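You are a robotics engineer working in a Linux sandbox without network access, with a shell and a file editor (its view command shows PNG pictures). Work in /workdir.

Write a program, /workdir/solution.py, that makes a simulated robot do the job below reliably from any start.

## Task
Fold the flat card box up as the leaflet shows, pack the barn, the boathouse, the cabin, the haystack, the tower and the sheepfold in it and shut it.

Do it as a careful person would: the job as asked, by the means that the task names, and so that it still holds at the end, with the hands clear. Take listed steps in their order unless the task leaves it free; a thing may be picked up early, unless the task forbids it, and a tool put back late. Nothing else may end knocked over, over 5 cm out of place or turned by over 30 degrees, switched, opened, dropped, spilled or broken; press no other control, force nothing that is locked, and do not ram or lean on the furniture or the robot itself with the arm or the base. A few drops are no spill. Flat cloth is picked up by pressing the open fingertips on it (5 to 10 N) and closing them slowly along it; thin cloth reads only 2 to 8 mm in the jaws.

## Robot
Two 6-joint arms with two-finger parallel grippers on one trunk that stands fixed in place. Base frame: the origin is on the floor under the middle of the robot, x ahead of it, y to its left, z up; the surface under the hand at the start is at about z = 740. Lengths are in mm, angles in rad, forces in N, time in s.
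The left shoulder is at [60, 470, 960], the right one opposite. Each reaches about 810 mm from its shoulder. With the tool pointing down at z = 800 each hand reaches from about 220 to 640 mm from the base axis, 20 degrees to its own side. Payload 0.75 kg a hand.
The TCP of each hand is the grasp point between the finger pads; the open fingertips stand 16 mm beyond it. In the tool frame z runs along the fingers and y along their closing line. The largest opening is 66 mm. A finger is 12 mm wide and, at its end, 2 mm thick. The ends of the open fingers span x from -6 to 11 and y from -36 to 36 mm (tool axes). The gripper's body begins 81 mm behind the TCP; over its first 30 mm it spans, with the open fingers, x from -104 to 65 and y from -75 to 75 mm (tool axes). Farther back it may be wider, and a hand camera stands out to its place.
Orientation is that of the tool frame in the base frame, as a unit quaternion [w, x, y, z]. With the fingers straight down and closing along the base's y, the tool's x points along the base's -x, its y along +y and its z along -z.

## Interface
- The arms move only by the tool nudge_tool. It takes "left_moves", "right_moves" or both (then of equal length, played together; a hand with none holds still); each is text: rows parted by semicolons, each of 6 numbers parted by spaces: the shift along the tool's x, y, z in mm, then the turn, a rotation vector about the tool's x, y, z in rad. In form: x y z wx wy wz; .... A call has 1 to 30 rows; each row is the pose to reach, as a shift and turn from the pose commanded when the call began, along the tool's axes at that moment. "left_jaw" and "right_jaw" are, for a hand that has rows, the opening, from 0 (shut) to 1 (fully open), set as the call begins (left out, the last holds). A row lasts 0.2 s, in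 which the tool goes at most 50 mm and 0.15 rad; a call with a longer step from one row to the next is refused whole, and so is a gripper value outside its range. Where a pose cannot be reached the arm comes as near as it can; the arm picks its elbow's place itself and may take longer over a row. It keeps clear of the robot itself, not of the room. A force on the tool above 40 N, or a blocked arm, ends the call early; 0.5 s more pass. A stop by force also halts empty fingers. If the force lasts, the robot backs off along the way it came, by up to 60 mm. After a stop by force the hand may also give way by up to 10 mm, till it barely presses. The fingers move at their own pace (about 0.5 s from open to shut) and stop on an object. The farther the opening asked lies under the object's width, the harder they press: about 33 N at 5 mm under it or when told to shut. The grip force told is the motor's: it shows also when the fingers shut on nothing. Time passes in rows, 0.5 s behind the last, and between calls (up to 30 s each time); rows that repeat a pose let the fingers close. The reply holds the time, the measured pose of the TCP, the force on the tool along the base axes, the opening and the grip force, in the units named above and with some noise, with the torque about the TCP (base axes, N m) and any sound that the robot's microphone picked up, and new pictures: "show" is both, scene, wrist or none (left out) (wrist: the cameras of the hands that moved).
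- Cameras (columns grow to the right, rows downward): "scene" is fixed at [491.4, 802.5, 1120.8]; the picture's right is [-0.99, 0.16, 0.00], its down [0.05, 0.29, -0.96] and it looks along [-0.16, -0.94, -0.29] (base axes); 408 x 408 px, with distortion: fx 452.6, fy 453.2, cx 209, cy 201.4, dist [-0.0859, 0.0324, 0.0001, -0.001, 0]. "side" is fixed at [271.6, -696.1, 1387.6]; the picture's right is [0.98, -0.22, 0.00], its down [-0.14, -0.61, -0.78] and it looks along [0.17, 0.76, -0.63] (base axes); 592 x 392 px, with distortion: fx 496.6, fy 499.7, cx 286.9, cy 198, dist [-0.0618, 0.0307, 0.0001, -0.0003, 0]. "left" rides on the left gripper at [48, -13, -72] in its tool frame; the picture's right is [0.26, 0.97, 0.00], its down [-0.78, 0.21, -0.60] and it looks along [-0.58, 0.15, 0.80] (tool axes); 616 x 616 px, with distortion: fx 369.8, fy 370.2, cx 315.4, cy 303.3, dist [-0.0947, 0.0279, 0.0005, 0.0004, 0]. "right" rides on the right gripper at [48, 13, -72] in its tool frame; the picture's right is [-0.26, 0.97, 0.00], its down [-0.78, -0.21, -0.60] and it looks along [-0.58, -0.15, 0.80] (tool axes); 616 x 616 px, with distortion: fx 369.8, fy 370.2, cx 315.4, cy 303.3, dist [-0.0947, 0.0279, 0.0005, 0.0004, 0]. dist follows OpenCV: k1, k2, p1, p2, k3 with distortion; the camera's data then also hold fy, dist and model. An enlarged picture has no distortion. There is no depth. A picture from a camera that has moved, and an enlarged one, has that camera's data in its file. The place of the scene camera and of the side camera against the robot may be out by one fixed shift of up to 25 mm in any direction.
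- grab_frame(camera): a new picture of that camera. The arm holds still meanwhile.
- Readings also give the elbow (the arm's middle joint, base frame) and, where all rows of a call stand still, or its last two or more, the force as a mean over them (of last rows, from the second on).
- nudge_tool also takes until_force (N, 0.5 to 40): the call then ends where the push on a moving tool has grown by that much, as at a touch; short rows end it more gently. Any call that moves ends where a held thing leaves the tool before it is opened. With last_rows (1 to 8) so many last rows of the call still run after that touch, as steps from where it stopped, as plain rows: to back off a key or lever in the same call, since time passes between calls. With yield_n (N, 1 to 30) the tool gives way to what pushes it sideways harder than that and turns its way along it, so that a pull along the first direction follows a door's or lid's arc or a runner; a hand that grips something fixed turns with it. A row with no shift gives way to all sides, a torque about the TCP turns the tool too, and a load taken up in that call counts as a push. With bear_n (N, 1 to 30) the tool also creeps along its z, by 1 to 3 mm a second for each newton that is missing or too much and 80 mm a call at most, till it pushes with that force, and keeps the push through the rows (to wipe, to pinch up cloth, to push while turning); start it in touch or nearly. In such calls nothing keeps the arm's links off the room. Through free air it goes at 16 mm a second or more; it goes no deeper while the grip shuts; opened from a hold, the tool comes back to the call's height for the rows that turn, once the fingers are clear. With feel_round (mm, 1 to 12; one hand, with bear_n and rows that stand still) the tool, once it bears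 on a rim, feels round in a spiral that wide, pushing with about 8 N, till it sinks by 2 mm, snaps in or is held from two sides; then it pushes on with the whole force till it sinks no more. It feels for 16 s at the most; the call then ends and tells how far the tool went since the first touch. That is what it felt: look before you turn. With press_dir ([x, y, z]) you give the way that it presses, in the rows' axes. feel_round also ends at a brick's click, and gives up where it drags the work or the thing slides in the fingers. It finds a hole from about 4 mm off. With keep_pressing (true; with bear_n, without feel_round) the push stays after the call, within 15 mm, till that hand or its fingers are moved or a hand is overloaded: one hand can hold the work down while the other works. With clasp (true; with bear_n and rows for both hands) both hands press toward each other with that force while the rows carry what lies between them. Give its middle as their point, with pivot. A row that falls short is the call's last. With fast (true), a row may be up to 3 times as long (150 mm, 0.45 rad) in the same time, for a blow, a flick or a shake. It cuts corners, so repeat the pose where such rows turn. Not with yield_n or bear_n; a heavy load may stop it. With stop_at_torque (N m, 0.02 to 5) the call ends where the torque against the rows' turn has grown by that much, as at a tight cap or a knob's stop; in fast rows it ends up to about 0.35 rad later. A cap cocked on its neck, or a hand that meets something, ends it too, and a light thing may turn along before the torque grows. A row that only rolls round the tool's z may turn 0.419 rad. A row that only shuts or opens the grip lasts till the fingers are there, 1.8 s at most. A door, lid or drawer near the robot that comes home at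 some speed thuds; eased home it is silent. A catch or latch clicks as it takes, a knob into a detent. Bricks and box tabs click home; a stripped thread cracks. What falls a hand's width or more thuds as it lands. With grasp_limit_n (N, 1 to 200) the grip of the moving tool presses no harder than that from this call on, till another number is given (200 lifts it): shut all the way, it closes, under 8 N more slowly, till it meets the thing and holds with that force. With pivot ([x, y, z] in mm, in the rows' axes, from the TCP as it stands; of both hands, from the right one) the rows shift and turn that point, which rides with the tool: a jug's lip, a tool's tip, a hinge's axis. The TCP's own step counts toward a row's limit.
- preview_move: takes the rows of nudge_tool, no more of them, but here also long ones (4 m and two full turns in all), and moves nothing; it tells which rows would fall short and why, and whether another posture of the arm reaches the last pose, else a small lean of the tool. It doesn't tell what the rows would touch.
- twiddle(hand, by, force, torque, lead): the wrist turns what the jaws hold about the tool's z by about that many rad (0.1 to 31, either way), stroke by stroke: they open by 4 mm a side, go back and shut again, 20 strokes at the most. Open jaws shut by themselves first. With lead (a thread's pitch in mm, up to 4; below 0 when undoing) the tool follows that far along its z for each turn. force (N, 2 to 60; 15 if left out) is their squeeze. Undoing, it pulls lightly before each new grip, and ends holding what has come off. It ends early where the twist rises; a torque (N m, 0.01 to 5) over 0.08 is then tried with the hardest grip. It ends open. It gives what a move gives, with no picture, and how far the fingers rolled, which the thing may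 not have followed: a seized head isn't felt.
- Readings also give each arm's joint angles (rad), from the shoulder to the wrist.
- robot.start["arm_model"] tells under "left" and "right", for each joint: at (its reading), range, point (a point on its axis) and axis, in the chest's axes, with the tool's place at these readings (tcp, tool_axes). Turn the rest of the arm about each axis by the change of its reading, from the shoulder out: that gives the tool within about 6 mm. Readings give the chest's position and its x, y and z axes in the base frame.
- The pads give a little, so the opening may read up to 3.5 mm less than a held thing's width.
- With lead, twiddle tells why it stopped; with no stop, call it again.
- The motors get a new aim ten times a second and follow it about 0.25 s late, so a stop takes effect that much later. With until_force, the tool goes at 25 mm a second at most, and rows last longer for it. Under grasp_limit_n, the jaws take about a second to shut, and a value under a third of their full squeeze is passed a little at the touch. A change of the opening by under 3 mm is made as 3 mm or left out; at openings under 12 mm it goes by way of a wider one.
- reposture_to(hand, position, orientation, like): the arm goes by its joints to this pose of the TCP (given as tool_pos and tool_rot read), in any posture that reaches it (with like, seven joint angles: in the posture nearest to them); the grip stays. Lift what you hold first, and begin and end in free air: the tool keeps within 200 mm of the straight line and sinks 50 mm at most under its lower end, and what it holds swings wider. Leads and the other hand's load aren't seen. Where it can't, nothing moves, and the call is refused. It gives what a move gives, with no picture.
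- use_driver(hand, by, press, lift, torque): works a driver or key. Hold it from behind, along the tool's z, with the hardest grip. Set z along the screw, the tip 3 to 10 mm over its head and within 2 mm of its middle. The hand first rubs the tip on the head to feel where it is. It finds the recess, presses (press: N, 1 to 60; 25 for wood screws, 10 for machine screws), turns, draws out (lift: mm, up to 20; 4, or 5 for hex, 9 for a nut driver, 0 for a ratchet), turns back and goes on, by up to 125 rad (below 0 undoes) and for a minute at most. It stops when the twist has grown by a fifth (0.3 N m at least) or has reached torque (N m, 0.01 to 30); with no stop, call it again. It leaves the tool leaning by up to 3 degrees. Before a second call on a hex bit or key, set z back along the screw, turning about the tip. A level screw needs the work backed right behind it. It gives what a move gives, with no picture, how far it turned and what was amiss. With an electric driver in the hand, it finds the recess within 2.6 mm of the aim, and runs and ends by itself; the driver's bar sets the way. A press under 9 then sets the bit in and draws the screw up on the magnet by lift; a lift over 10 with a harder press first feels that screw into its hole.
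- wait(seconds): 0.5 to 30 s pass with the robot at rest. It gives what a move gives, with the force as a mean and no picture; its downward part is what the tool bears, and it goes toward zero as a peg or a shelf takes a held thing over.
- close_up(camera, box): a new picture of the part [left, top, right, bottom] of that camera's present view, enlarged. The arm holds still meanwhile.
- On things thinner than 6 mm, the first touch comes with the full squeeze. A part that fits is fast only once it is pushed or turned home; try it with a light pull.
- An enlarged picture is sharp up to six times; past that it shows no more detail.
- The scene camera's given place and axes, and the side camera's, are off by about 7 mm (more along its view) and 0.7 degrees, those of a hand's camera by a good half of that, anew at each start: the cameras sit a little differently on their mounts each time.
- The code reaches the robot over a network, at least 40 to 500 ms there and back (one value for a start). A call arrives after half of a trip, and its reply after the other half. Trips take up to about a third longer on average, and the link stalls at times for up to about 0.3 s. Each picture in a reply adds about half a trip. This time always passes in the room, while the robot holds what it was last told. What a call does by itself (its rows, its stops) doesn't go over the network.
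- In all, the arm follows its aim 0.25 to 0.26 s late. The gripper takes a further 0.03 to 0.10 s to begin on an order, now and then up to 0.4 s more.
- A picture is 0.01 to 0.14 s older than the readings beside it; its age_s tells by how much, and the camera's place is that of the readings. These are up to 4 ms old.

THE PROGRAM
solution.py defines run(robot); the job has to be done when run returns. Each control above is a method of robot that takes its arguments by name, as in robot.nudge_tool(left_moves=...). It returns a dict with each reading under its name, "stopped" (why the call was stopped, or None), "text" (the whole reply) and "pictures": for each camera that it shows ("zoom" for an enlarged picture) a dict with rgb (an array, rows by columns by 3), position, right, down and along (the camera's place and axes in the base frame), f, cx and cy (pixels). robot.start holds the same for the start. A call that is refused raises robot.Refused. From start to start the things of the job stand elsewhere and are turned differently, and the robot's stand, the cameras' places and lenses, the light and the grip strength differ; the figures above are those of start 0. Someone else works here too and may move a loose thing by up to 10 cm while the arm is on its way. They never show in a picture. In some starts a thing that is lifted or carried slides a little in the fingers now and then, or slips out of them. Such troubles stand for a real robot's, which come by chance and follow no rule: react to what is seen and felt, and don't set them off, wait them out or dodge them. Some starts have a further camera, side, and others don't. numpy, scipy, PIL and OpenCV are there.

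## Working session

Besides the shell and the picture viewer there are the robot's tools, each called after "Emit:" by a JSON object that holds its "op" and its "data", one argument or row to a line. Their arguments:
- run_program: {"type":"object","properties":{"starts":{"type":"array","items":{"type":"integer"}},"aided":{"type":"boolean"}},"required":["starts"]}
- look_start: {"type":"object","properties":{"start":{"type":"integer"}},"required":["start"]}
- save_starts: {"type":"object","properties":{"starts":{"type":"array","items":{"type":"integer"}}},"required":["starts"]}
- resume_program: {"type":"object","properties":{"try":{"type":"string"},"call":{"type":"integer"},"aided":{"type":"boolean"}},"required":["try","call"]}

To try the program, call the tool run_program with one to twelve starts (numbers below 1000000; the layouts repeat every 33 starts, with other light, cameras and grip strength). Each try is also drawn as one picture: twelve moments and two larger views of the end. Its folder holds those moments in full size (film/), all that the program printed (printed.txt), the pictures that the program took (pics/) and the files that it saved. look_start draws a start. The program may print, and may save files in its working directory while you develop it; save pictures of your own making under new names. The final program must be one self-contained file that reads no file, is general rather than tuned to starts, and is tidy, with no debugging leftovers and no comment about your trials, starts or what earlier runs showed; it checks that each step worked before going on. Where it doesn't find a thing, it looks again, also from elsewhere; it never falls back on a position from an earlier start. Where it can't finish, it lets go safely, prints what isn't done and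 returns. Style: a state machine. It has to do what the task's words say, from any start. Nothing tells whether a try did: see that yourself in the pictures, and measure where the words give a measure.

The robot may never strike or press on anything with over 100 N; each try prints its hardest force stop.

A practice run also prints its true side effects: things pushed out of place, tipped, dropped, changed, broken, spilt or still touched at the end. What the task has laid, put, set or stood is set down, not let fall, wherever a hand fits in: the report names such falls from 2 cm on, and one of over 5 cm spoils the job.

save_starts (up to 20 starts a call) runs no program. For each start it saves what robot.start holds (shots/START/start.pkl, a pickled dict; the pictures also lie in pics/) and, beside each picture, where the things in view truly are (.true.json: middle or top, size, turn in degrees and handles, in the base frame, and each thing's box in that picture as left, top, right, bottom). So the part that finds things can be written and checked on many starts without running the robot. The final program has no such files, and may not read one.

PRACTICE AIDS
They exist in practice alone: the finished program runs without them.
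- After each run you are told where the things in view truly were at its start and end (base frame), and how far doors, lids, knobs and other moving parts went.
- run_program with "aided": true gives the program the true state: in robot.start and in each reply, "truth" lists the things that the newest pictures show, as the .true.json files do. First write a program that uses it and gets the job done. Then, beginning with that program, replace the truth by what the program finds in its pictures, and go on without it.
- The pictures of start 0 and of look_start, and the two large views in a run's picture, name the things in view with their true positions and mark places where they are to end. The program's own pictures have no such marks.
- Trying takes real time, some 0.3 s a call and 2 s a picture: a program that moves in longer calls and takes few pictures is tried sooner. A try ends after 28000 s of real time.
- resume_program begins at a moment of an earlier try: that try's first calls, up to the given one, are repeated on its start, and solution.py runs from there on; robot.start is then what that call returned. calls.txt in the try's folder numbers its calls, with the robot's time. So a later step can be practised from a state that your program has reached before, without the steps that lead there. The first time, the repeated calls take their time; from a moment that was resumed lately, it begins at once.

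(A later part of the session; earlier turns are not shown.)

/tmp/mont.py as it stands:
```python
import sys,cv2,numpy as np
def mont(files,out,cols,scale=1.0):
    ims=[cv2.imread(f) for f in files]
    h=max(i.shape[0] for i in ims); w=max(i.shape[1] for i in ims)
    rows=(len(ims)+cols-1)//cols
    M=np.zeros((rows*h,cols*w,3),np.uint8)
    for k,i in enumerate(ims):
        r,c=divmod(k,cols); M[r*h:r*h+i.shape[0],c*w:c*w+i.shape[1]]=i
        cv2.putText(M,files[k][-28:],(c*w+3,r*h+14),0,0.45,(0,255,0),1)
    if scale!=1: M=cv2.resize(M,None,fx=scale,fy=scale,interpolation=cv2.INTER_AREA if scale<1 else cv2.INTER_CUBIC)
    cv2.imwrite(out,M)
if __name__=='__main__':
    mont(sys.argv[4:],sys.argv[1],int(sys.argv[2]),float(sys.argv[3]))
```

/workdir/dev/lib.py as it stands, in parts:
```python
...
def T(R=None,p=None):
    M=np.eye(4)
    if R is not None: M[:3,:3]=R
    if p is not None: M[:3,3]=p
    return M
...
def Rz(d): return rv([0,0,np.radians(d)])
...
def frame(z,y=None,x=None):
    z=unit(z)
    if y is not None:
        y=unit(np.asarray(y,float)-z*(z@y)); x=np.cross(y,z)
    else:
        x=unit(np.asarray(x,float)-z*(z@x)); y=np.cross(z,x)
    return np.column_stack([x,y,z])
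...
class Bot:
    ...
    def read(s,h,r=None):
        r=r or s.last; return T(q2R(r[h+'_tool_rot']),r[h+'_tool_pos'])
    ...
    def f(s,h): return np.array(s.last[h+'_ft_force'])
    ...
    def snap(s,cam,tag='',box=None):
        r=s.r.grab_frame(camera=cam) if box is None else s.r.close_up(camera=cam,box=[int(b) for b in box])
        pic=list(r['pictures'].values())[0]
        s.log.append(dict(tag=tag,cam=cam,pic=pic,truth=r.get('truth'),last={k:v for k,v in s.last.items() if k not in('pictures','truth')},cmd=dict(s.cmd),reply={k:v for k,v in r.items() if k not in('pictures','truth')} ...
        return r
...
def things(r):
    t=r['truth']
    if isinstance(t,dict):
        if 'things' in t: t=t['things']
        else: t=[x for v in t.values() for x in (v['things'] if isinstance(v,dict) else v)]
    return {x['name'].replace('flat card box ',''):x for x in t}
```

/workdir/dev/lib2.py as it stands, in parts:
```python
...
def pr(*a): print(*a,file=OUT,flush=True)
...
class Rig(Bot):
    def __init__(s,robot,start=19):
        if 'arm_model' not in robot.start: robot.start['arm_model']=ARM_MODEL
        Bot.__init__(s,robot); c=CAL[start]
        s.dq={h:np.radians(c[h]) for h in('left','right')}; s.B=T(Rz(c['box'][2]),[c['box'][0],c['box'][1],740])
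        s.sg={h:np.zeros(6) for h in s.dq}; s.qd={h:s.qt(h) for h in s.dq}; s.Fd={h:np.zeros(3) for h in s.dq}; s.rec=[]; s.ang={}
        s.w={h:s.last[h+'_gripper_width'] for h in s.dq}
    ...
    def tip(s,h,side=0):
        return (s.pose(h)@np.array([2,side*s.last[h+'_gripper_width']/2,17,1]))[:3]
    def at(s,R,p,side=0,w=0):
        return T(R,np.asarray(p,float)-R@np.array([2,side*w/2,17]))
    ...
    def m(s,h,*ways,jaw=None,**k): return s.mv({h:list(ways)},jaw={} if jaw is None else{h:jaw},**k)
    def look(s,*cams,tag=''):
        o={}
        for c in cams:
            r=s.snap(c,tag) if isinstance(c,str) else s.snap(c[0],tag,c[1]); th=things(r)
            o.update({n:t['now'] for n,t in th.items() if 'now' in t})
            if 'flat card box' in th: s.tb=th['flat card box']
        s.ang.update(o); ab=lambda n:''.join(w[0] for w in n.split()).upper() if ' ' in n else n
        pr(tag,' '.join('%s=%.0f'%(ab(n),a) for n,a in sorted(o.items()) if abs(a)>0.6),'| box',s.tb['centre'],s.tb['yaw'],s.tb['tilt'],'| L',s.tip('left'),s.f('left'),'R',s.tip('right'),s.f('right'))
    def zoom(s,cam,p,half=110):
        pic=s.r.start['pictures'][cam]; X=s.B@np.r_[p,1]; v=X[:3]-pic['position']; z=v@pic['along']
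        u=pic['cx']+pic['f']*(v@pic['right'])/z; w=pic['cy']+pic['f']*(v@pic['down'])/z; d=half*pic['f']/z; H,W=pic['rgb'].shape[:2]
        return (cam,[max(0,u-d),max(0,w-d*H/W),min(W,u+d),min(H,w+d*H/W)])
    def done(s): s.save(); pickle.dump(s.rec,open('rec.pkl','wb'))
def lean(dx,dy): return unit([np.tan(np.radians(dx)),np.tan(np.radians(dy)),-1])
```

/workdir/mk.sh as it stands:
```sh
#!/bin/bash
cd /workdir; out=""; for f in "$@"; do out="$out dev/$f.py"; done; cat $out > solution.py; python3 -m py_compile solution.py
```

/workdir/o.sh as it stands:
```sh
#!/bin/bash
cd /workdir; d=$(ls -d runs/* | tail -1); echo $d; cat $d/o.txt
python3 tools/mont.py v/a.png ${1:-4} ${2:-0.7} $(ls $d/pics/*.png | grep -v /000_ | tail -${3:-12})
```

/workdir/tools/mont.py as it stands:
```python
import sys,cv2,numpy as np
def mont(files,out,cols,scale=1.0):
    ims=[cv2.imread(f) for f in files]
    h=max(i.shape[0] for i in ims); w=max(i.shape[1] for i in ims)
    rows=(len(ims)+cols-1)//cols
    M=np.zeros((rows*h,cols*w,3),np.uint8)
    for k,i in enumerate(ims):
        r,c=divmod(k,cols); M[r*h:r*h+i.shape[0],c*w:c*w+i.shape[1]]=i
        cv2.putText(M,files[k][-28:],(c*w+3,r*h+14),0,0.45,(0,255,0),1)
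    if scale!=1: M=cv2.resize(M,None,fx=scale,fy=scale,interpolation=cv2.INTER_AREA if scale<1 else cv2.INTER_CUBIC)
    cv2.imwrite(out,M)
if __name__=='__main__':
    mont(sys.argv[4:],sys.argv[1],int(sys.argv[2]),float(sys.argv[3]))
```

Emit:
{"op": "run_program", "data": {
  "starts": [19],
  "aided": true
}}

```text
start 19: the program ran to its end; ended at 35 s after 17 calls; force stops 0; side effects: post box is still touched; picture: runs/011_start19/film.png
truly, at the start (base frame, mm): flat card box middle [369.0, -51.0, 741.0], turned 2.0 degrees; barn middle [539.0, -30.0, 752.0], turned 32.0 degrees; flat card box inside top [369.0, -49.0, 743.0], turned 2.0 degrees; boathouse middle [575.0, 189.0, 752.0], turned -65.0 degrees; cabin middle [493.0, -312.0, 751.0], turned 58.0 degrees; haystack middle [578.0, 82.0, 752.0], turned -3.0 degrees; tower middle [577.0, -117.0, 751.0], turned 35.0 degrees; sheepfold middle [568.0, 28.0, 748.0], turned -149.0 degrees; flat card box wall top middle [373.0, -180.0, 741.0], turned to -0.0 degrees (shut 90.0, open 0.0); flat card box front wall middle [372.0, -152.0, 741.0], turned to -0.0 degrees (shut 90.0, open 0.0); flat card box inner wall middle [373.0, -208.0, 741.0], turned to 0.0 degrees (shut 90.0, open 0.0); flat card box right front ear middle [478.0, -150.0, 741.0], turned to -0.0 degrees (shut 90.0, open 0.0); flat card box left front ear middle [266.0, -156.0, 741.0], turned to -0.0 degrees (shut 90.0, open 0.0); flat card box lid middle [363.0, 146.0, 741.0], turned to 0.0 degrees (shut 90.0, open 0.0); flat card box left lid wing middle [267.0, 147.0, 741.0], turned to 0.0 degrees (shut 90.0, open 0.0); flat card box back wall middle [366.0, 50.0, 741.0], turned to -0.0 degrees (shut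 90.0, open 0.0)
truly, at the end (base frame, mm): flat card box middle [367.0, -54.0, 741.0], turned 0.0 degrees; barn middle [539.0, -30.0, 752.0], turned 32.0 degrees; flat card box inside top [367.0, -52.0, 743.0], turned 0.0 degrees; boathouse middle [575.0, 189.0, 752.0], turned -65.0 degrees; cabin middle [493.0, -312.0, 751.0], turned 58.0 degrees; haystack middle [578.0, 82.0, 752.0], turned -3.0 degrees; tower middle [577.0, -117.0, 751.0], turned 35.0 degrees; sheepfold middle [568.0, 28.0, 748.0], turned -149.0 degrees; flat card box back wall middle [367.0, 47.0, 741.0], turned to 0.0 degrees (shut 90.0, open 0.0); flat card box left back ear middle [261.0, 47.0, 742.0], turned to 0.0 degrees (shut 90.0, open 0.0); flat card box left side middle [261.0, -54.0, 742.0], turned to 0.0 degrees (shut 90.0, open 0.0); flat card box right back ear middle [473.0, 46.0, 742.0], turned to 0.0 degrees (shut 90.0, open 0.0); flat card box right front ear middle [473.0, -157.0, 742.0], turned to -0.0 degrees (shut 90.0, open 0.0); flat card box right side middle [473.0, -55.0, 742.0], turned to 0.2 degrees (shut 90.0, open 0.0); flat card box lid middle [368.0, 143.0, 742.0], turned to -0.0 degrees (shut 90.0, open 0.0); flat card box front wall middle [367.0, -155.0, 742.0], turned to -0.0 degrees (shut 90.0, open 0.0)
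truly, parts that move: flat card box wall top turns from 90 (shut) to 0 (open) degrees: -0 at the start, -0 to -0 on the way, 0 at the end; flat card box front wall turns from 90 (shut) to 0 (open) degrees: -0 at the start, -0 to -0 on the way, -0 at the end; flat card box inner wall turns from 90 (shut) to 0 (open) degrees: 0 at the start, 0 to 0 on the way, 0 at the end; flat card box right front ear turns from 90 (shut) to 0 (open) degrees: -0 at the start, -0 to -0 on the way, -0 at the end; flat card box left front ear turns from 90 (shut) to 0 (open) degrees: -0 at the start, -0 to -0 on the way, -0 at the end; flat card box lid turns from 90 (shut) to 0 (open) degrees: 0 at the start, 0 to 0 on the way, -0 at the end; flat card box left lid wing turns from 90 (shut) to 0 (open) degrees: 0 at the start, 0 to 0 on the way, 0 at the end; flat card box back wall turns from 90 (shut) to 0 (open) degrees: -0 at the start, -0 to -0 on the way, 0 at the end
```

```bash
cd /workdir; ./o.sh
```

```text
runs/011_start19
[0.  1.  0.3]
[-2.4 49.9  8.5] [140.3 -51.1  14. ]
down  | box [370.0, -52.0, 741.0] 2.0 0 | L [-1.6 49.8  2.9] [-3.7  6.8 15.3] R [108.2 -51.9   5.5] [-0.8 -1.9  6.9]
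[140.6 -51.1   1.1]
edge  | box [370.0, -52.0, 741.0] 2.0 0 | L [-1.5 49.5  3. ] [-3.1  4.7 15. ] R [ 98.5 -50.5   5.7] [8.  2.3 0.1]
[131.1 -49.5   1.6]
a15 RS=5 | box [367.0, -53.0, 741.0] 0.0 0 | L [-2.7 48.6  3.1] [-3.2  2.4 14.7] R [ 94.3 -54.4  10.7] [ 8.6  0.7 -3.4]
[126.9 -53.5   6. ]
a30  | box [367.0, -54.0, 741.0] 0.0 0 | L [-2.9 48.3  3.1] [-2.8  2.1 13.1] R [ 83.7 -49.4  22.4] [ 4.7  4.1 -1.7]
[116.3 -47.9  17.5]
a60  | box [367.0, -54.0, 741.0] 0.0 0 | L [-2.8 48.2  3.1] [-2.5  2.4 13.7] R [ 68.6 -50.1  38.7] [ 4.7  3.5 -0.9]
[101.1 -48.8  33.8]
a90  | box [367.0, -54.0, 741.0] 0.0 0 | L [-2.7 48.   3.1] [-2.6  1.9 14.3] R [ 47.4 -53.6  44.7] [ 4.   3.7 -1.8]
[ 80.  -52.4  39.9]
rel  | box [367.0, -54.0, 741.0] 0.0 0 | L [-2.6 48.   3.1] [-3.5  2.9 14.5] R [ 66.5 -51.6  91.1] [-0.7 -0.7 -2.2]
10s  | box [367.0, -54.0, 741.0] 0.0 0 | L [-2.3 48.   3. ] [-2.1  0.8 14.1] R [ 69.1 -51.5  96.2] [ 2.2  2.1 -0.7]
```

View /workdir/v/a.png

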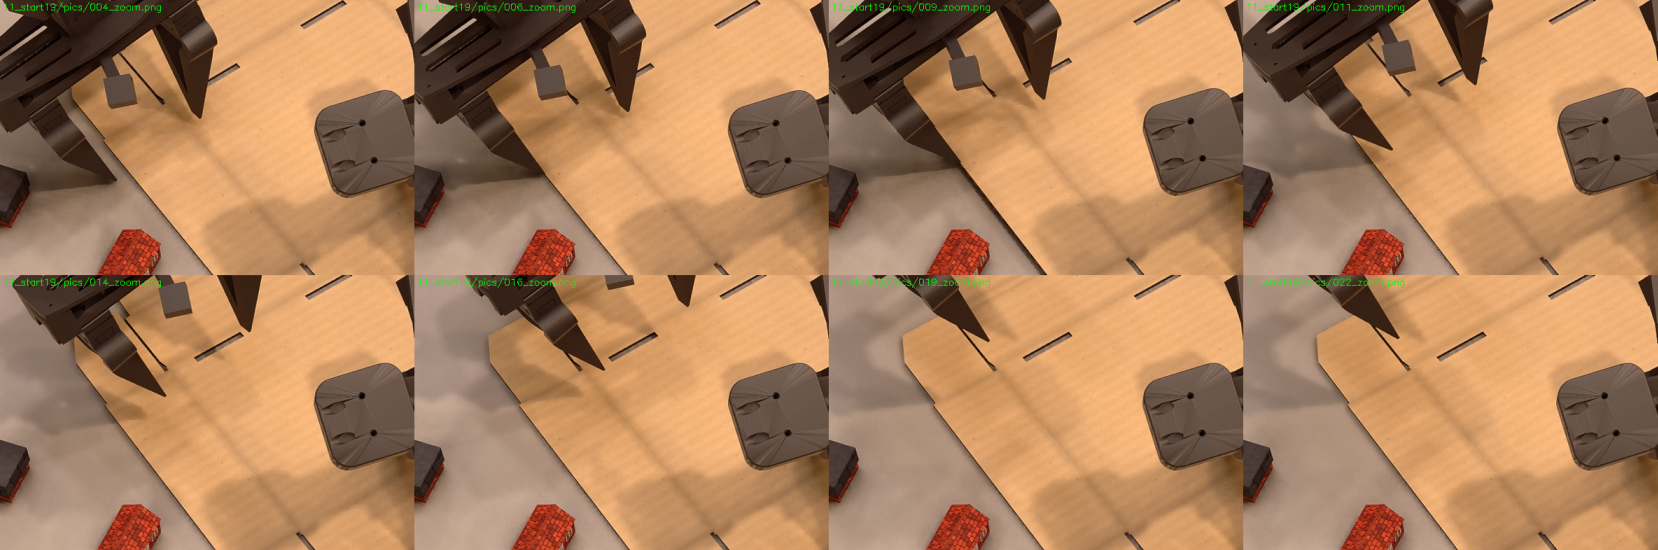

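```bash
cd /workdir; cat > dev/model.py <<'E'
# name: parent, hinge point (flat), axis, outline (flat, counter-clockwise or not)
def _mir(p): return [(-x,y) for x,y in p][::-1]
def _sym(p): return p+_mir(p)
_SIDE=[(81.5,-73.4),(130.5,-73.4),(130.5,73.4),(81.5,73.4)]
_FE=[(84.8,-73.4),(84.8,-132.8),(118.6,-132.8),(128.6,-112.7),(128.6,-73.4)]
_BE=[(84.8,73.4),(128.6,73.4),(128.6,110.2),(118.5,130.2),(84.8,130.2)]
_WG=[(77,132.4),(87.1,134.8),(98.1,144),(108.8,159.3),(118,177.5),(118,246.7),(77,263)]
PANELS={'floor':(None,(0,0),(1,0),_sym([(81.5,-76.5),(81.5,76.5)])),
 'RS':('floor',(81.5,0),(0,-1),_SIDE),'LS':('floor',(-81.5,0),(0,1),_mir(_SIDE)),
 'RFE':('RS',(106.6,-73.4),(-1,0),_FE),'LFE':('LS',(-106.6,-73.4),(-1,0),_mir(_FE)),
 'RBE':('RS',(106.6,73.4),(1,0),_BE),'LBE':('LS',(-106.6,73.4),(1,0),_mir(_BE)),
 'FW':('floor',(0,-76.5),(-1,0),_sym([(82.9,-125.6),(82.9,-82),(81.5,-76.5)])),
 'WT':('FW',(0,-125.6),(-1,0),_sym([(78.7,-132.4),(78.7,-125.6)])),
 'IW':('WT',(0,-132.4),(-1,0),_sym([(26,-179),(28,-182),(59,-182),(61,-179),(75.9,-179),(78.7,-132.4)])),
 'BW':('floor',(0,76.5),(1,0),_sym([(81.4,76.5),(81.4,125.7)])),
 'lid':('BW',(0,125.7),(1,0),_sym([(77,125.7),(77,268.6)])),
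 'RLW':('lid',(77,197.3),(0,-1),_WG),'LLW':('lid',(-77,197.3),(0,1),_mir(_WG)),
 'LF':('lid',(0,268.6),(1,0),_sym([(72.7,268.6),(60.5,310.2)]))}
def panel_poses(ang):
    out={}
    for n,(par,p,ax,_) in PANELS.items():
        if par is None: out[n]=np.eye(4); continue
        R=cv2.Rodrigues(np.radians(ang.get(n,0.))*np.array([ax[0],ax[1],0.]))[0]; c=np.array([p[0],p[1],1.5])
        out[n]=out[par]@T(R,c-R@c)
    return out
def onp(n,ang,x,y,z=1.5): return (panel_poses(ang)[n]@np.array([x,y,z,1.]))[:3]
E
python3 - <<'E'
s=open('dev/lib2.py').read()
a=s.index("    def look(");b=s.index("    def zoom(")
s=s[:a]+'''    def look(s,*cams,tag='',upd=True):
        o={}; ab=lambda n:''.join(w[0] for w in n.split()).upper() if ' ' in n else n; TH={}
        for c in cams:
            r=s.snap(c,tag) if isinstance(c,str) else s.snap(c[0],tag,c[1]); th=things(r)
            TH.update({ab(n):t for n,t in th.items() if 'now' in t})
            if 'flat card box' in th: s.tb=th['flat card box']
        o={n:t['now'] for n,t in TH.items()}; s.ang.update(o); PP=panel_poses(s.ang); A=[[0,0,1.5]]; W=[s.tb['centre']]
        for n,t in TH.items():
            par=PANELS[n][0]
            if par=='floor' or (par in o and (PANELS[par][0]=='floor' or PANELS[par][0] in o)): A.append((PP[par]@np.r_[PANELS[n][1],1.5,1])[:3]); W.append(t['pivot'])
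        A=np.array(A,float)[:,:2]; W=np.array(W,float)[:,:2]; a=A-A.mean(0); w=W-W.mean(0); y0=np.radians(s.tb['yaw'])
        yaw=np.arctan2((a[:,0]*w[:,1]-a[:,1]*w[:,0]).sum()+3000*np.sin(y0),(a*w).sum()+3000*np.cos(y0)); R=Rz(np.degrees(yaw))
        if upd and s.tb['tilt']<3: s.B=T(R,np.r_[W.mean(0)-R[:2,:2]@A.mean(0),740])
        pr(tag,' '.join('%s=%.0f'%(n,a) for n,a in sorted(o.items()) if abs(a)>0.6),'| box',s.B[:2,3],'%.1f'%np.degrees(yaw),'z',s.tb['centre'][2],'t',s.tb['tilt'],'| L',s.tip('left',s.ts['left']),s.f('left'),'R',s.tip('right',s.ts['right']),s.f('right'))
'''+s[b:]
s=s.replace("s.rec=[]; s.ang={}","s.rec=[]; s.ang={}; s.ts={'left':0,'right':0}")
open('dev/lib2.py','w').write(s)
E
cat > dev/e5.py <<'E'
def run(robot):
    b=Rig(robot); b.ts['right']=1
    RL=frame(lean(0,-35),y=[1,0,0]); 
    if RL[1,0]<0: RL=RL@Rz(180)
    b.m('left',b.at(RL,[0,20,120]),b.at(RL,[0,-10,10]),jaw=66); b.m('left',(b.at(RL,[0,-10,3]),[0,0,-12]),step=4)
    Z=b.zoom('side',[100,-30,20],90)
    for tilt,ly,F in((25,15,4),(40,20,4),(15,20,7)):
        RR=frame(lean(-tilt,ly),y=[1,0,0]); y=-55; pr('tilt',tilt,ly,F)
        b.m('right',b.at(RR,[142,y,70],1,66),b.at(RR,[140,y,8],1,66),jaw=66)
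        b.m('right',(b.at(RR,[138,y,0],1,66),[0,0,-3]),(b.at(RR,[131,y,0],1,66),[-1,0,-3]),(b.at(RR,[130,y,0],1,66),[-F,0,-2]),step=3)
        b.look(Z,tag='edge')
        for a0,a1 in((0,8),(8,16),(16,30),(30,45)):
            w=[]
            for a in np.radians(np.linspace(a0,a1,5)[1:]):
                u=np.array([np.cos(a),0,np.sin(a)]); w.append((b.at(RR,np.array([81.5,y,0])+48*u,1,66),-F*u))
            b.m('right',*w,step=3); b.look(Z,tag='a%d'%a1)
            if b.ang['RS']<1 and a1>10: break
        b.m('right',b.at(RR,[142,y,70],1,66)); b.look(Z,tag='rel')
        if b.ang['RS']>5: break
    b.done()
E
./mk.sh lib model lib2 e5
```

```text
(no output)
```

Emit:
{"op": "run_program", "data": {
  "starts": [19],
  "aided": true
}}

```text
start 19: the program ran to its end; ended at 128 s after 39 calls; force stops 0; side effects: post box is still touched; picture: runs/012_start19/film.png
truly, at the start (base frame, mm): flat card box middle [369.0, -51.0, 741.0], turned 2.0 degrees; barn middle [539.0, -30.0, 752.0], turned 32.0 degrees; flat card box inside top [369.0, -49.0, 743.0], turned 2.0 degrees; boathouse middle [575.0, 189.0, 752.0], turned -65.0 degrees; cabin middle [493.0, -312.0, 751.0], turned 58.0 degrees; haystack middle [578.0, 82.0, 752.0], turned -3.0 degrees; tower middle [577.0, -117.0, 751.0], turned 35.0 degrees; sheepfold middle [568.0, 28.0, 748.0], turned -149.0 degrees; flat card box wall top middle [373.0, -180.0, 741.0], turned to -0.0 degrees (shut 90.0, open 0.0); flat card box front wall middle [372.0, -152.0, 741.0], turned to -0.0 degrees (shut 90.0, open 0.0); flat card box inner wall middle [373.0, -208.0, 741.0], turned to 0.0 degrees (shut 90.0, open 0.0); flat card box right front ear middle [478.0, -150.0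, 741.0], turned to -0.0 degrees (shut 90.0, open 0.0); flat card box left front ear middle [266.0, -156.0, 741.0], turned to -0.0 degrees (shut 90.0, open 0.0); flat card box lid middle [363.0, 146.0, 741.0], turned to 0.0 degrees (shut 90.0, open 0.0); flat card box left lid wing middle [267.0, 147.0, 741.0], turned to 0.0 degrees (shut 90.0, open 0.0); flat card box back wall middle [366.0, 50.0, 741.0], turned to -0.0 degrees (shut 90.0, open 0.0)
truly, at the end (base frame, mm): flat card box middle [370.0, -53.0, 741.0], turned 2.0 degrees; barn middle [539.0, -30.0, 752.0], turned 32.0 degrees; flat card box inside top [370.0, -52.0, 743.0], turned 2.0 degrees; boathouse middle [575.0, 189.0, 752.0], turned -65.0 degrees; cabin middle [493.0, -312.0, 751.0], turned 58.0 degrees; haystack middle [578.0, 82.0, 752.0], turned -3.0 degrees; tower middle [577.0, -117.0, 751.0], turned 35.0 degrees; sheepfold middle [568.0, 28.0, 748.0], turned -149.0 degrees; flat card box front wall middle [372.0, -155.0, 741.0], turned to 0.0 degrees (shut 90.0, open 0.0); flat card box left side middle [263.0, -56.0, 741.0], turned to 0.0 degrees (shut 90.0, open 0.0); flat card box back wall middle [367.0, 48.0, 741.0], turned to 0.0 degrees (shut 90.0, open 0.0); flat card box right side middle [476.0, -50.0, 741.0], turned to 0.0 degrees (shut 90.0, open 0.0); flat card box wall top middle [373.0, -182.0, 742.0], turned to -0.0 degrees (shut 90.0, open 0.0); flat card box left front ear middle [266.0, -159.0, 742.0], turned to -0.0 degrees (shut 90.0, open 0.0); flat card box left back ear middle [261.0, 45.0, 742.0], turned to 0.0 degrees (shut 90.0, open 0.0); flat card box right front ear middle [478.0, -153.0, 742.0], turned to 0.0 degrees (shut 90.0, open 0.0)
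truly, parts that move: flat card box wall top turns from 90 (shut) to 0 (open) degrees: -0 at the start, -0 to -0 on the way, -0 at the end; flat card box front wall turns from 90 (shut) to 0 (open) degrees: -0 at the start, -0 to -0 on the way, 0 at the end; flat card box inner wall turns from 90 (shut) to 0 (open) degrees: 0 at the start, 0 to 0 on the way, -0 at the end; flat card box right front ear turns from 90 (shut) to 0 (open) degrees: -0 at the start, -0 to -0 on the way, 0 at the end; flat card box left front ear turns from 90 (shut) to 0 (open) degrees: -0 at the start, -0 to -0 on the way, -0 at the end; flat card box lid turns from 90 (shut) to 0 (open) degrees: 0 at the start, 0 to 0 on the way, 0 at the end; flat card box left lid wing turns from 90 (shut) to 0 (open) degrees: 0 at the start, 0 to 0 on the way, 0 at the end; flat card box back wall turns from 90 (shut) to 0 (open) degrees: -0 at the start, -0 to -0 on the way, 0 at the end
```

```bash
cd /workdir; ./o.sh 6 0.5 18
```

```text
runs/012_start19
tilt 25 15 4
UNREACH right [117.9 -64.5  66.5] 6.3
UNREACH right [117.4 -64.5  51. ] 15.2
UNREACH right [116.9 -64.5  35.5] 26.1
UNREACH right [122.1 -61.3  56.4] 2.0
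UNREACH right [121.4 -61.7  53.5] 4.0
UNREACH right [120.7 -62.   50.6] 6.1
UNREACH right [120.  -62.3  47.7] 8.3
UNREACH right [119.2 -62.6  44.8] 10.5
UNREACH right [118.5 -62.9  42. ] 12.8
UNREACH right [117.8 -63.2  39.1] 15.1
UNREACH right [117.1 -63.5  36.2] 17.5
UNREACH right [116.3 -63.8  33.3] 19.9
UNREACH right [115.6 -64.1  30.4] 22.3
UNREACH right [114.9 -64.5  27.5] 24.8
UNREACH right [112.6 -64.5  27.5] 14.8
UNREACH right [110.2 -64.5  27.5] 5.0
edge  | box [368.9 -51.6] 1.6 z 741.0 t 0 | L [ 0.1 -9.7  5. ] [-4.2  7.1 19.6] R [130.  -51.1   3. ] [ 4.   0.8 -0.8]
a8  | box [368.8 -51.7] 1.5 z 741.0 t 0 | L [ 0.1 -9.8  5.2] [-3.5  4.6 18. ] R [123.1 -50.5   5.2] [ 7.4  3.8 -0.7]
a16  | box [368.8 -51.7] 1.5 z 741.0 t 0 | L [ 0.1 -9.9  5.1] [-2.5  7.  19.6] R [118.  -48.9   7.3] [ 7.6  4.9 -1.6]
rel  | box [368.9 -51.8] 1.6 z 741.0 t 0 | L [ 0.1 -9.8  5.1] [-2.6  6.4 19. ] R [141.2 -55.3  67.5] [-6.7 -3.6  0.5]
tilt 40 20 4
UNREACH right [121.3 -65.8  98.7] 74.0
UNREACH right [124.  -67.1  99.9] 104.2
UNREACH right [126.6 -68.4 101.1] 111.8
UNREACH right [126.1 -68.4  85.6] 126.0
UNREACH right [125.6 -68.4  70.1] 140.7
UNREACH right [125.1 -68.4  54.6] 155.7
UNREACH right [124.6 -68.4  39.1] 171.1
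UNREACH right [107.2 -79.5  88.9] 13.6
UNREACH right [108.  -79.   86.2] 26.7
UNREACH right [108.7 -78.4  83.4] 39.2
UNREACH right [109.4 -77.9  80.7] 51.2
UNREACH right [110.2 -77.4  77.9] 74.8
UNREACH right [110.9 -76.9  75.2] 91.1
UNREACH right [111.6 -76.3  72.4] 139.1
UNREACH right [112.4 -75.8  69.6] 140.8
UNREACH right [113.1 -75.3  66.9] 142.4
UNREACH right [113.8 -74.7  64.1] 144.3
UNREACH right [114.6 -74.2  61.4] 146.6
UNREACH right [115.3 -73.7  58.6] 149.2
UNREACH right [116.  -73.2  55.9] 152.3
UNREACH right [116.8 -72.6  53.1] 155.8
UNREACH right [117.5 -72.1  50.4] 157.2
UNREACH right [118.2 -71.6  47.6] 156.4
UNREACH right [119.  -71.1  44.8] 142.6
UNREACH right [119.7 -70.5  42.1] 145.5
UNREACH right [120.4 -70.   39.3] 148.4
UNREACH right [121.1 -69.5  36.6] 151.3
UNREACH right [121.9 -69.   33.8] 154.3
UNREACH right [122.6 -68.4  31.1] 157.2
UNREACH right [120.3 -68.4  31.1] 157.3
UNREACH right [117.9 -68.4  31.1] 157.5
UNREACH right [115.6 -68.4  31.1] 45.1
UNREACH right [115.1 -68.4  31.1] 43.2
UNREACH right [114.6 -68.4  31.1] 180.3
edge  | box [369.2 -52.3] 1.4 z 741.0 t 0 | L [ 0.2 -9.8  5.2] [-2.6  5.3 18.9] R [133.7 -41.3 148.1] [ 2.9  1.  -1.1]
UNREACH right [119.6 -64.9 197.9] 3.1
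UNREACH right [119.5 -65.  195. ] 6.2
UNREACH right [119.4 -65.1 192. ] 9.4
UNREACH right [119.3 -65.1 189.1] 12.5
UNREACH right [119.2 -65.2 186.1] 15.6
UNREACH right [119.1 -65.2 183.2] 18.7
UNREACH right [119.  -65.3 180.2] 21.9
UNREACH right [118.9 -65.4 177.3] 25.0
UNREACH right [118.8 -65.4 174.3] 28.1
UNREACH right [118.7 -65.5 171.4] 31.2
UNREACH right [118.6 -65.6 168.4] 34.4
UNREACH right [118.5 -65.6 165.5] 37.5
UNREACH right [118.4 -65.7 162.5] 40.6
UNREACH right [118.3 -65.7 159.6] 43.7
UNREACH right [118.2 -65.8 156.6] 46.8
UNREACH right [118.1 -65.9 153.7] 50.0
UNREACH right [118.  -65.9 150.7] 53.1
UNREACH right [117.9 -66.  147.8] 56.2
UNREACH right [117.8 -66.1 144.8] 59.3
UNREACH right [117.7 -66.1 141.9] 62.5
UNREACH right [117.6 -66.2 138.9] 65.6
UNREACH right [117.5 -66.2 136. ] 68.7
UNREACH right [117.4 -66.3 133. ] 71.8
UNREACH right [117.3 -66.4 130.1] 74.9
UNREACH right [117.2 -66.4 127.1] 78.1
UNREACH right [117.1 -66.5 124.2] 81.2
UNREACH right [117.  -66.6 121.2] 84.3
UNREACH right [116.9 -66.6 118.3] 87.4
UNREACH right [116.8 -66.7 115.3] 90.5
UNREACH right [116.7 -66.7 112.4] 93.7
UNREACH right [116.6 -66.8 109.4] 96.8
UNREACH right [116.5 -66.9 106.5] 99.9
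UNREACH right [116.4 -66.9 103.5] 103.0
UNREACH right [116.3 -67.  100.6] 106.1
UNREACH right [116.2 -67.1  97.6] 109.2
UNREACH right [116.1 -67.1  94.7] 112.4
UNREACH right [116.  -67.2  91.7] 115.5
UNREACH right [115.9 -67.2  88.8] 118.6
UNREACH right [115.8 -67.3  85.8] 121.7
UNREACH right [115.7 -67.4  82.9] 124.8
UNREACH right [115.6 -67.4  79.9] 127.9
UNREACH right [115.6 -67.5  77. ] 131.1
UNREACH right [115.5 -67.6  74. ] 134.2
UNREACH right [115.4 -67.6  71.1] 137.3
UNREACH right [115.3 -67.7  68.1] 140.4
UNREACH right [115.2 -67.7  65.2] 143.5
UNREACH right [115.1 -67.8  62.2] 146.6
UNREACH right [115.  -67.9  59.3] 149.8
UNREACH right [114.9 -67.9  56.3] 152.9
UNREACH right [114.8 -68.   53.4] 156.0
UNREACH right [114.7 -68.1  50.4] 159.1
UNREACH right [114.6 -68.1  47.5] 162.2
UNREACH right [114.5 -68.2  44.5] 165.3
UNREACH right [114.4 -68.2  41.6] 168.4
UNREACH right [114.3 -68.3  38.6] 171.5
UNREACH right [114.2 -68.4  35.7] 174.7
UNREACH right [114.1 -68.4  32.7] 177.8
UNREACH right [114.  -68.4  34.4] 176.3
UNREACH right [113.8 -68.4  36.1] 174.9
UNREACH right [113.6 -68.4  37.7] 173.4
a8  | box [369.3 -52.4] 1.5 z 741.0 t 0 | L [  0.3 -10.    5.2] [-1.8  4.3 19.3] R [132.3 -40.4 160.3] [ 4.   2.9 -0.2]
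UNREACH right [117.1 -66.7 198.7] 3.1
UNREACH right [117.  -66.7 195.8] 6.3
UNREACH right [116.9 -66.8 192.8] 9.4
UNREACH right [116.9 -66.8 189.9] 12.5
UNREACH right [116.8 -66.8 186.9] 15.7
UNREACH right [116.7 -66.9 184. ] 18.8
UNREACH right [116.7 -66.9 181. ] 21.9
UNREACH right [116.6 -66.9 178.1] 25.0
UNREACH right [116.5 -66.9 175.1] 28.2
UNREACH right [116.5 -67.  172.2] 31.3
UNREACH right [116.4 -67.  169.2] 34.4
UNREACH right [116.3 -67.  166.3] 37.6
UNREACH right [116.3 -67.1 163.3] 40.7
UNREACH right [116.2 -67.1 160.4] 43.8
UNREACH right [116.1 -67.1 157.4] 47.0
UNREACH right [116.1 -67.2 154.5] 50.1
UNREACH right [116.  -67.2 151.5] 53.2
UNREACH right [115.9 -67.2 148.6] 56.4
UNREACH right [115.9 -67.3 145.6] 59.5
UNREACH right [115.8 -67.3 142.7] 62.6
UNREACH right [115.7 -67.3 139.7] 65.8
UNREACH right [115.6 -67.4 136.8] 68.9
UNREACH right [115.6 -67.4 133.8] 72.0
UNREACH right [115.5 -67.4 130.9] 75.2
UNREACH right [115.4 -67.5 127.9] 78.3
UNREACH right [115.4 -67.5 125. ] 81.4
UNREACH right [115.3 -67.5 122. ] 84.6
UNREACH right [115.2 -67.6 119.1] 87.7
UNREACH right [115.2 -67.6 116.1] 90.8
UNREACH right [115.1 -67.6 113.2] 92.7
UNREACH right [115.  -67.7 110.2] 97.0
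UNREACH right [115.  -67.7 107.3] 100.2
UNREACH right [114.9 -67.7 104.3] 103.3
UNREACH right [114.8 -67.8 101.4] 92.5
UNREACH right [114.8 -67.8  98.4] 109.1
UNREACH right [114.7 -67.8  95.5] 86.4
UNREACH right [114.6 -67.9  92.5] 115.0
UNREACH right [114.5 -67.9  89.6] 118.8
UNREACH right [114.5 -67.9  86.6] 121.9
UNREACH right [114.4 -67.9  83.7] 123.7
UNREACH right [114.3 -68.   80.7] 128.1
UNREACH right [114.3 -68.   77.8] 130.0
UNREACH right [114.2 -68.   74.8] 134.1
UNREACH right [114.1 -68.1  71.9] 136.9
UNREACH right [114.1 -68.1  68.9] 31.4
UNREACH right [114.  -68.1  66. ] 143.3
UNREACH right [113.9 -68.2  63. ] 146.9
UNREACH right [113.9 -68.2  60.1] 37.0
UNREACH right [113.8 -68.2  57.1] 152.9
UNREACH right [113.7 -68.3  54.1] 156.3
UNREACH right [113.7 -68.3  51.2] 159.4
UNREACH right [113.6 -68.3  48.2] 162.7
UNREACH right [113.5 -68.4  45.3] 131.3
UNREACH right [113.5 -68.4  42.3] 168.7
UNREACH right [113.4 -68.4  39.4] 167.4
UNREACH right [113.1 -68.4  41. ] 168.4
UNREACH right [112.7 -68.4  42.7] 113.5
UNREACH right [112.3 -68.4  44.3] 167.3
a16  | box [369.3 -52.7] 1.6 z 741.0 t 0 | L [ 0.4 -9.9  5.3] [-0.4  3.6 18. ] R [133.7 -41.1 156.5] [-1.2 -0.3 -1.3]
UNREACH right [118.9 -66.  184.4] 3.2
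UNREACH right [120.4 -66.5 167.7] 12.6
UNREACH right [122. -67. 151.] 23.6
UNREACH right [123.5 -67.5 134.4] 38.3
UNREACH right [125.1 -68.  117.7] 54.9
UNREACH right [126.6 -68.4 101.1] 72.3
rel  | box [369.3 -52.7] 1.6 z 741.0 t 0 | L [ 0.4 -9.9  5.3] [-1.9  3.2 18.8] R [131.9 -66.1 156.8] [ 0.   0.5 -0.5]
tilt 15 20 7
UNREACH right [111.8 -78.6 170.9] 46.9
UNREACH right [112.4 -75.3 151.3] 76.1
UNREACH right [113.  -71.9 131.6] 104.6
UNREACH right [113.6 -68.6 112. ] 131.4
UNREACH right [114.1 -65.3  92.4] 156.7
UNREACH right [113.6 -65.3  76.9] 173.1
UNREACH right [113.1 -65.3  61.4] 189.8
UNREACH right [112.6 -65.3  45.9] 206.7
UNREACH right [112.1 -65.3  30.4] 223.8
UNREACH right [ 68.4 -52.6 211.7] 3.6
UNREACH right [ 69.1 -52.8 208.8] 7.2
UNREACH right [ 69.7 -53.  205.9] 10.8
UNREACH right [ 70.3 -53.2 203. ] 14.4
UNREACH right [ 71.  -53.4 200.1] 18.0
UNREACH right [ 71.6 -53.6 197.2] 21.6
UNREACH right [ 72.3 -53.8 194.2] 25.1
UNREACH right [ 72.9 -54.  191.3] 28.7
UNREACH right [ 73.6 -54.1 188.4] 32.3
UNREACH right [ 74.2 -54.3 185.5] 35.9
UNREACH right [ 74.8 -54.5 182.6] 39.5
UNREACH right [ 75.5 -54.7 179.7] 43.1
UNREACH right [ 76.1 -54.9 176.8] 46.6
UNREACH right [ 76.8 -55.1 173.9] 50.2
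UNREACH right [ 77.4 -55.3 170.9] 53.8
UNREACH right [ 78.  -55.5 168. ] 57.4
UNREACH right [ 78.7 -55.7 165.1] 60.9
UNREACH right [ 79.3 -55.9 162.2] 64.5
UNREACH right [ 80.  -56.1 159.3] 68.1
UNREACH right [ 80.6 -56.3 156.4] 71.6
UNREACH right [ 81.3 -56.5 153.5] 75.2
UNREACH right [ 81.9 -56.7 150.6] 78.8
UNREACH right [ 82.5 -56.9 147.6] 82.3
UNREACH right [ 83.2 -57.1 144.7] 85.9
UNREACH right [ 83.8 -57.3 141.8] 89.5
UNREACH right [ 84.5 -57.5 138.9] 93.0
UNREACH right [ 85.1 -57.7 136. ] 96.6
UNREACH right [ 85.8 -57.9 133.1] 100.1
UNREACH right [ 86.4 -58.1 130.2] 103.7
UNREACH right [ 87.  -58.2 127.2] 107.3
UNREACH right [ 87.7 -58.4 124.3] 110.8
UNREACH right [ 88.3 -58.6 121.4] 114.4
UNREACH right [ 89.  -58.8 118.5] 117.9
UNREACH right [ 89.6 -59.  115.6] 121.5
UNREACH right [ 90.2 -59.2 112.7] 125.0
UNREACH right [ 90.9 -59.4 109.8] 128.6
UNREACH right [ 91.5 -59.6 106.9] 132.1
UNREACH right [ 92.2 -59.8 103.9] 135.7
UNREACH right [ 92.8 -60.  101. ] 139.2
UNREACH right [ 93.5 -60.2  98.1] 142.8
UNREACH right [ 94.1 -60.4  95.2] 146.3
UNREACH right [ 94.7 -60.6  92.3] 149.9
UNREACH right [ 95.4 -60.8  89.4] 153.4
UNREACH right [ 96.  -61.   86.5] 157.0
UNREACH right [ 96.7 -61.2  83.6] 160.5
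UNREACH right [ 97.3 -61.4  80.6] 164.0
UNREACH right [ 98.  -61.6  77.7] 167.6
UNREACH right [ 98.6 -61.8  74.8] 171.1
UNREACH right [ 99.2 -62.   71.9] 174.7
UNREACH right [ 99.9 -62.1  69. ] 178.2
UNREACH right [100.5 -62.3  66.1] 181.8
UNREACH right [101.2 -62.5  63.2] 185.3
UNREACH right [101.8 -62.7  60.2] 188.8
UNREACH right [102.4 -62.9  57.3] 192.4
UNREACH right [103.1 -63.1  54.4] 195.9
UNREACH right [103.7 -63.3  51.5] 199.4
UNREACH right [104.4 -63.5  48.6] 203.0
UNREACH right [105.  -63.7  45.7] 206.5
UNREACH right [105.7 -63.9  42.8] 210.0
UNREACH right [106.3 -64.1  39.9] 213.6
UNREACH right [106.9 -64.3  36.9] 217.1
UNREACH right [107.6 -64.5  34. ] 220.6
UNREACH right [108.2 -64.7  31.1] 224.2
UNREACH right [108.9 -64.9  28.2] 227.7
UNREACH right [109.5 -65.1  25.3] 231.2
UNREACH right [110.1 -65.3  22.4] 234.8
UNREACH right [107.8 -65.3  22.4] 237.5
UNREACH right [105.5 -65.3  22.4] 240.3
UNREACH right [103.1 -65.3  22.4] 243.2
UNREACH right [102.9 -65.3  22.4] 243.5
UNREACH right [102.6 -65.3  22.4] 243.8
UNREACH right [102.4 -65.3  22.4] 244.1
UNREACH right [102.1 -65.3  22.4] 244.4
edge  | box [369.4 -53. ] 1.6 z 741.0 t 0 | L [ 0.4 -9.9  5.3] [-1.3  3.4 17.9] R [ 58.9 -35.  174.4] [-1.  -1.1 -1.1]
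UNREACH right [ 59.3 -43.6 217.1] 3.6
UNREACH right [ 60.  -43.9 214.2] 7.1
UNREACH right [ 60.6 -44.2 211.3] 10.7
UNREACH right [ 61.2 -44.6 208.4] 14.3
UNREACH right [ 61.9 -44.9 205.6] 17.9
UNREACH right [ 62.5 -45.2 202.7] 21.4
UNREACH right [ 63.1 -45.5 199.8] 25.0
UNREACH right [ 63.8 -45.9 196.9] 28.6
UNREACH right [ 64.4 -46.2 194. ] 32.2
UNREACH right [ 65.  -46.5 191.2] 35.7
UNREACH right [ 65.7 -46.8 188.3] 39.3
UNREACH right [ 66.3 -47.1 185.4] 42.9
UNREACH right [ 66.9 -47.5 182.5] 46.5
UNREACH right [ 67.5 -47.8 179.6] 50.0
UNREACH right [ 68.2 -48.1 176.8] 53.6
UNREACH right [ 68.8 -48.4 173.9] 57.2
UNREACH right [ 69.4 -48.8 171. ] 60.8
UNREACH right [ 70.1 -49.1 168.1] 64.3
UNREACH right [ 70.7 -49.4 165.2] 67.9
UNREACH right [ 71.3 -49.7 162.3] 71.5
UNREACH right [ 72.  -50.1 159.5] 75.0
UNREACH right [ 72.6 -50.4 156.6] 78.6
UNREACH right [ 73.2 -50.7 153.7] 82.2
UNREACH right [ 73.9 -51.  150.8] 85.8
UNREACH right [ 74.5 -51.4 147.9] 89.3
UNREACH right [ 75.1 -51.7 145.1] 92.9
UNREACH right [ 75.7 -52.  142.2] 96.5
UNREACH right [ 76.4 -52.3 139.3] 100.1
UNREACH right [ 77.  -52.7 136.4] 103.6
UNREACH right [ 77.6 -53.  133.5] 107.2
UNREACH right [ 78.3 -53.3 130.7] 110.8
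UNREACH right [ 78.9 -53.6 127.8] 114.4
UNREACH right [ 79.5 -53.9 124.9] 117.9
UNREACH right [ 80.2 -54.3 122. ] 121.5
UNREACH right [ 80.8 -54.6 119.1] 125.1
UNREACH right [ 81.4 -54.9 116.2] 128.7
UNREACH right [ 82.1 -55.2 113.4] 132.2
UNREACH right [ 82.7 -55.6 110.5] 135.8
UNREACH right [ 83.3 -55.9 107.6] 139.4
UNREACH right [ 84.  -56.2 104.7] 143.0
UNREACH right [ 84.6 -56.5 101.8] 146.5
UNREACH right [ 85.2 -56.9  99. ] 150.1
UNREACH right [ 85.8 -57.2  96.1] 153.7
UNREACH right [ 86.5 -57.5  93.2] 157.3
UNREACH right [ 87.1 -57.8  90.3] 160.8
UNREACH right [ 87.7 -58.2  87.4] 164.4
UNREACH right [ 88.4 -58.5  84.6] 168.0
UNREACH right [ 89.  -58.8  81.7] 171.6
UNREACH right [ 89.6 -59.1  78.8] 175.1
UNREACH right [ 90.3 -59.4  75.9] 178.7
UNREACH right [ 90.9 -59.8  73. ] 182.3
UNREACH right [ 91.5 -60.1  70.2] 185.9
UNREACH right [ 92.2 -60.4  67.3] 189.4
UNREACH right [ 92.8 -60.7  64.4] 193.0
UNREACH right [ 93.4 -61.1  61.5] 196.6
UNREACH right [ 94.  -61.4  58.6] 200.2
UNREACH right [ 94.7 -61.7  55.7] 203.7
UNREACH right [ 95.3 -62.   52.9] 207.3
UNREACH right [ 95.9 -62.4  50. ] 210.9
UNREACH right [ 96.6 -62.7  47.1] 214.5
UNREACH right [ 97.2 -63.   44.2] 218.0
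UNREACH right [ 97.8 -63.3  41.3] 221.6
UNREACH right [ 98.5 -63.7  38.5] 225.2
UNREACH right [ 99.1 -64.   35.6] 228.8
UNREACH right [ 99.7 -64.3  32.7] 232.3
UNREACH right [100.4 -64.6  29.8] 235.9
UNREACH right [101.  -64.9  26.9] 239.5
UNREACH right [101.6 -65.3  24.1] 243.0
UNREACH right [101.5 -65.3  25.7] 241.4
UNREACH right [101.4 -65.3  27.4] 239.8
UNREACH right [101.2 -65.3  29.1] 238.3
a8  | box [369.7 -53.1] 1.6 z 741.0 t 0 | L [ 0.2 -9.9  5.3] [-1.   2.2 18.7] R [ 58.6 -33.8 175.1] [-2.4 -1.3 -0.8]
UNREACH right [ 59.2 -43.4 216.8] 3.6
UNREACH right [ 59.9 -43.8 213.9] 7.3
UNREACH right [ 60.5 -44.1 211. ] 10.9
UNREACH right [ 61.2 -44.4 208.1] 14.6
UNREACH right [ 61.8 -44.8 205.2] 18.2
UNREACH right [ 62.5 -45.1 202.3] 21.9
UNREACH right [ 63.1 -45.5 199.4] 25.5
UNREACH right [ 63.8 -45.8 196.5] 29.2
UNREACH right [ 64.4 -46.1 193.6] 32.8
UNREACH right [ 65.1 -46.5 190.7] 36.5
UNREACH right [ 65.7 -46.8 187.8] 40.1
UNREACH right [ 66.4 -47.2 184.9] 43.8
UNREACH right [ 67.  -47.5 181.9] 47.4
UNREACH right [ 67.7 -47.8 179. ] 51.1
UNREACH right [ 68.3 -48.2 176.1] 54.7
UNREACH right [ 69.  -48.5 173.2] 58.4
UNREACH right [ 69.6 -48.9 170.3] 62.0
UNREACH right [ 70.3 -49.2 167.4] 65.7
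UNREACH right [ 71.  -49.6 164.5] 69.3
UNREACH right [ 71.6 -49.9 161.6] 73.0
UNREACH right [ 72.3 -50.2 158.7] 76.6
UNREACH right [ 72.9 -50.6 155.8] 80.3
UNREACH right [ 73.6 -50.9 152.9] 83.9
UNREACH right [ 74.2 -51.3 150. ] 87.6
UNREACH right [ 74.9 -51.6 147. ] 91.2
UNREACH right [ 75.5 -51.9 144.1] 94.8
UNREACH right [ 76.2 -52.3 141.2] 98.5
UNREACH right [ 76.8 -52.6 138.3] 102.1
UNREACH right [ 77.5 -53.  135.4] 105.8
UNREACH right [ 78.1 -53.3 132.5] 109.4
UNREACH right [ 78.8 -53.7 129.6] 113.1
UNREACH right [ 79.4 -54.  126.7] 116.7
UNREACH right [ 80.1 -54.3 123.8] 120.4
UNREACH right [ 80.7 -54.7 120.9] 124.0
UNREACH right [ 81.4 -55.  118. ] 127.7
UNREACH right [ 82.  -55.4 115.1] 131.3
UNREACH right [ 82.7 -55.7 112.1] 135.0
UNREACH right [ 83.3 -56.  109.2] 138.6
UNREACH right [ 84.  -56.4 106.3] 142.3
UNREACH right [ 84.6 -56.7 103.4] 145.9
UNREACH right [ 85.3 -57.1 100.5] 149.5
UNREACH right [ 85.9 -57.4  97.6] 153.2
UNREACH right [ 86.6 -57.8  94.7] 156.8
UNREACH right [ 87.2 -58.1  91.8] 160.5
UNREACH right [ 87.9 -58.4  88.9] 164.1
UNREACH right [ 88.5 -58.8  86. ] 167.8
UNREACH right [ 89.2 -59.1  83.1] 171.4
UNREACH right [ 89.8 -59.5  80.2] 175.1
UNREACH right [ 90.5 -59.8  77.2] 178.7
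UNREACH right [ 91.1 -60.1  74.3] 182.4
UNREACH right [ 91.8 -60.5  71.4] 186.0
UNREACH right [ 92.5 -60.8  68.5] 189.7
UNREACH right [ 93.1 -61.2  65.6] 193.3
UNREACH right [ 93.8 -61.5  62.7] 196.9
UNREACH right [ 94.4 -61.9  59.8] 200.6
UNREACH right [ 95.1 -62.2  56.9] 204.2
UNREACH right [ 95.7 -62.5  54. ] 207.9
UNREACH right [ 96.4 -62.9  51.1] 211.5
UNREACH right [ 97.  -63.2  48.2] 215.2
UNREACH right [ 97.7 -63.6  45.3] 218.8
UNREACH right [ 98.3 -63.9  42.3] 222.5
UNREACH right [ 99.  -64.2  39.4] 226.1
UNREACH right [ 99.6 -64.6  36.5] 229.8
UNREACH right [100.3 -64.9  33.6] 233.4
UNREACH right [100.9 -65.3  30.7] 237.0
UNREACH right [100.6 -65.3  32.4] 235.7
UNREACH right [100.2 -65.3  34. ] 234.5
UNREACH right [ 99.8 -65.3  35.6] 233.3
a16  | box [369.7 -53.3] 1.5 z 741.0 t 0 | L [ 0.2 -9.9  5.3] [-0.7  2.  18.1] R [ 59.2 -33.7 181.1] [-2.8 -1.7 -0.7]
UNREACH right [ 65.2 -45.3 203.9] 17.2
UNREACH right [ 72.2 -48.2 188. ] 35.4
UNREACH right [ 79.2 -51.  172. ] 54.5
UNREACH right [ 86.2 -53.9 156.1] 74.1
UNREACH right [ 93.2 -56.7 140.2] 94.3
UNREACH right [100.2 -59.6 124.2] 114.9
UNREACH right [107.2 -62.4 108.3] 135.8
UNREACH right [114.1 -65.3  92.4] 157.1
rel  | box [369.7 -53.3] 1.5 z 741.0 t 0 | L [ 0.2 -9.9  5.3] [-0.7  2.  17.8] R [ 92.5 -59.5 161.6] [-3.3 -1.5 -1.3]
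```

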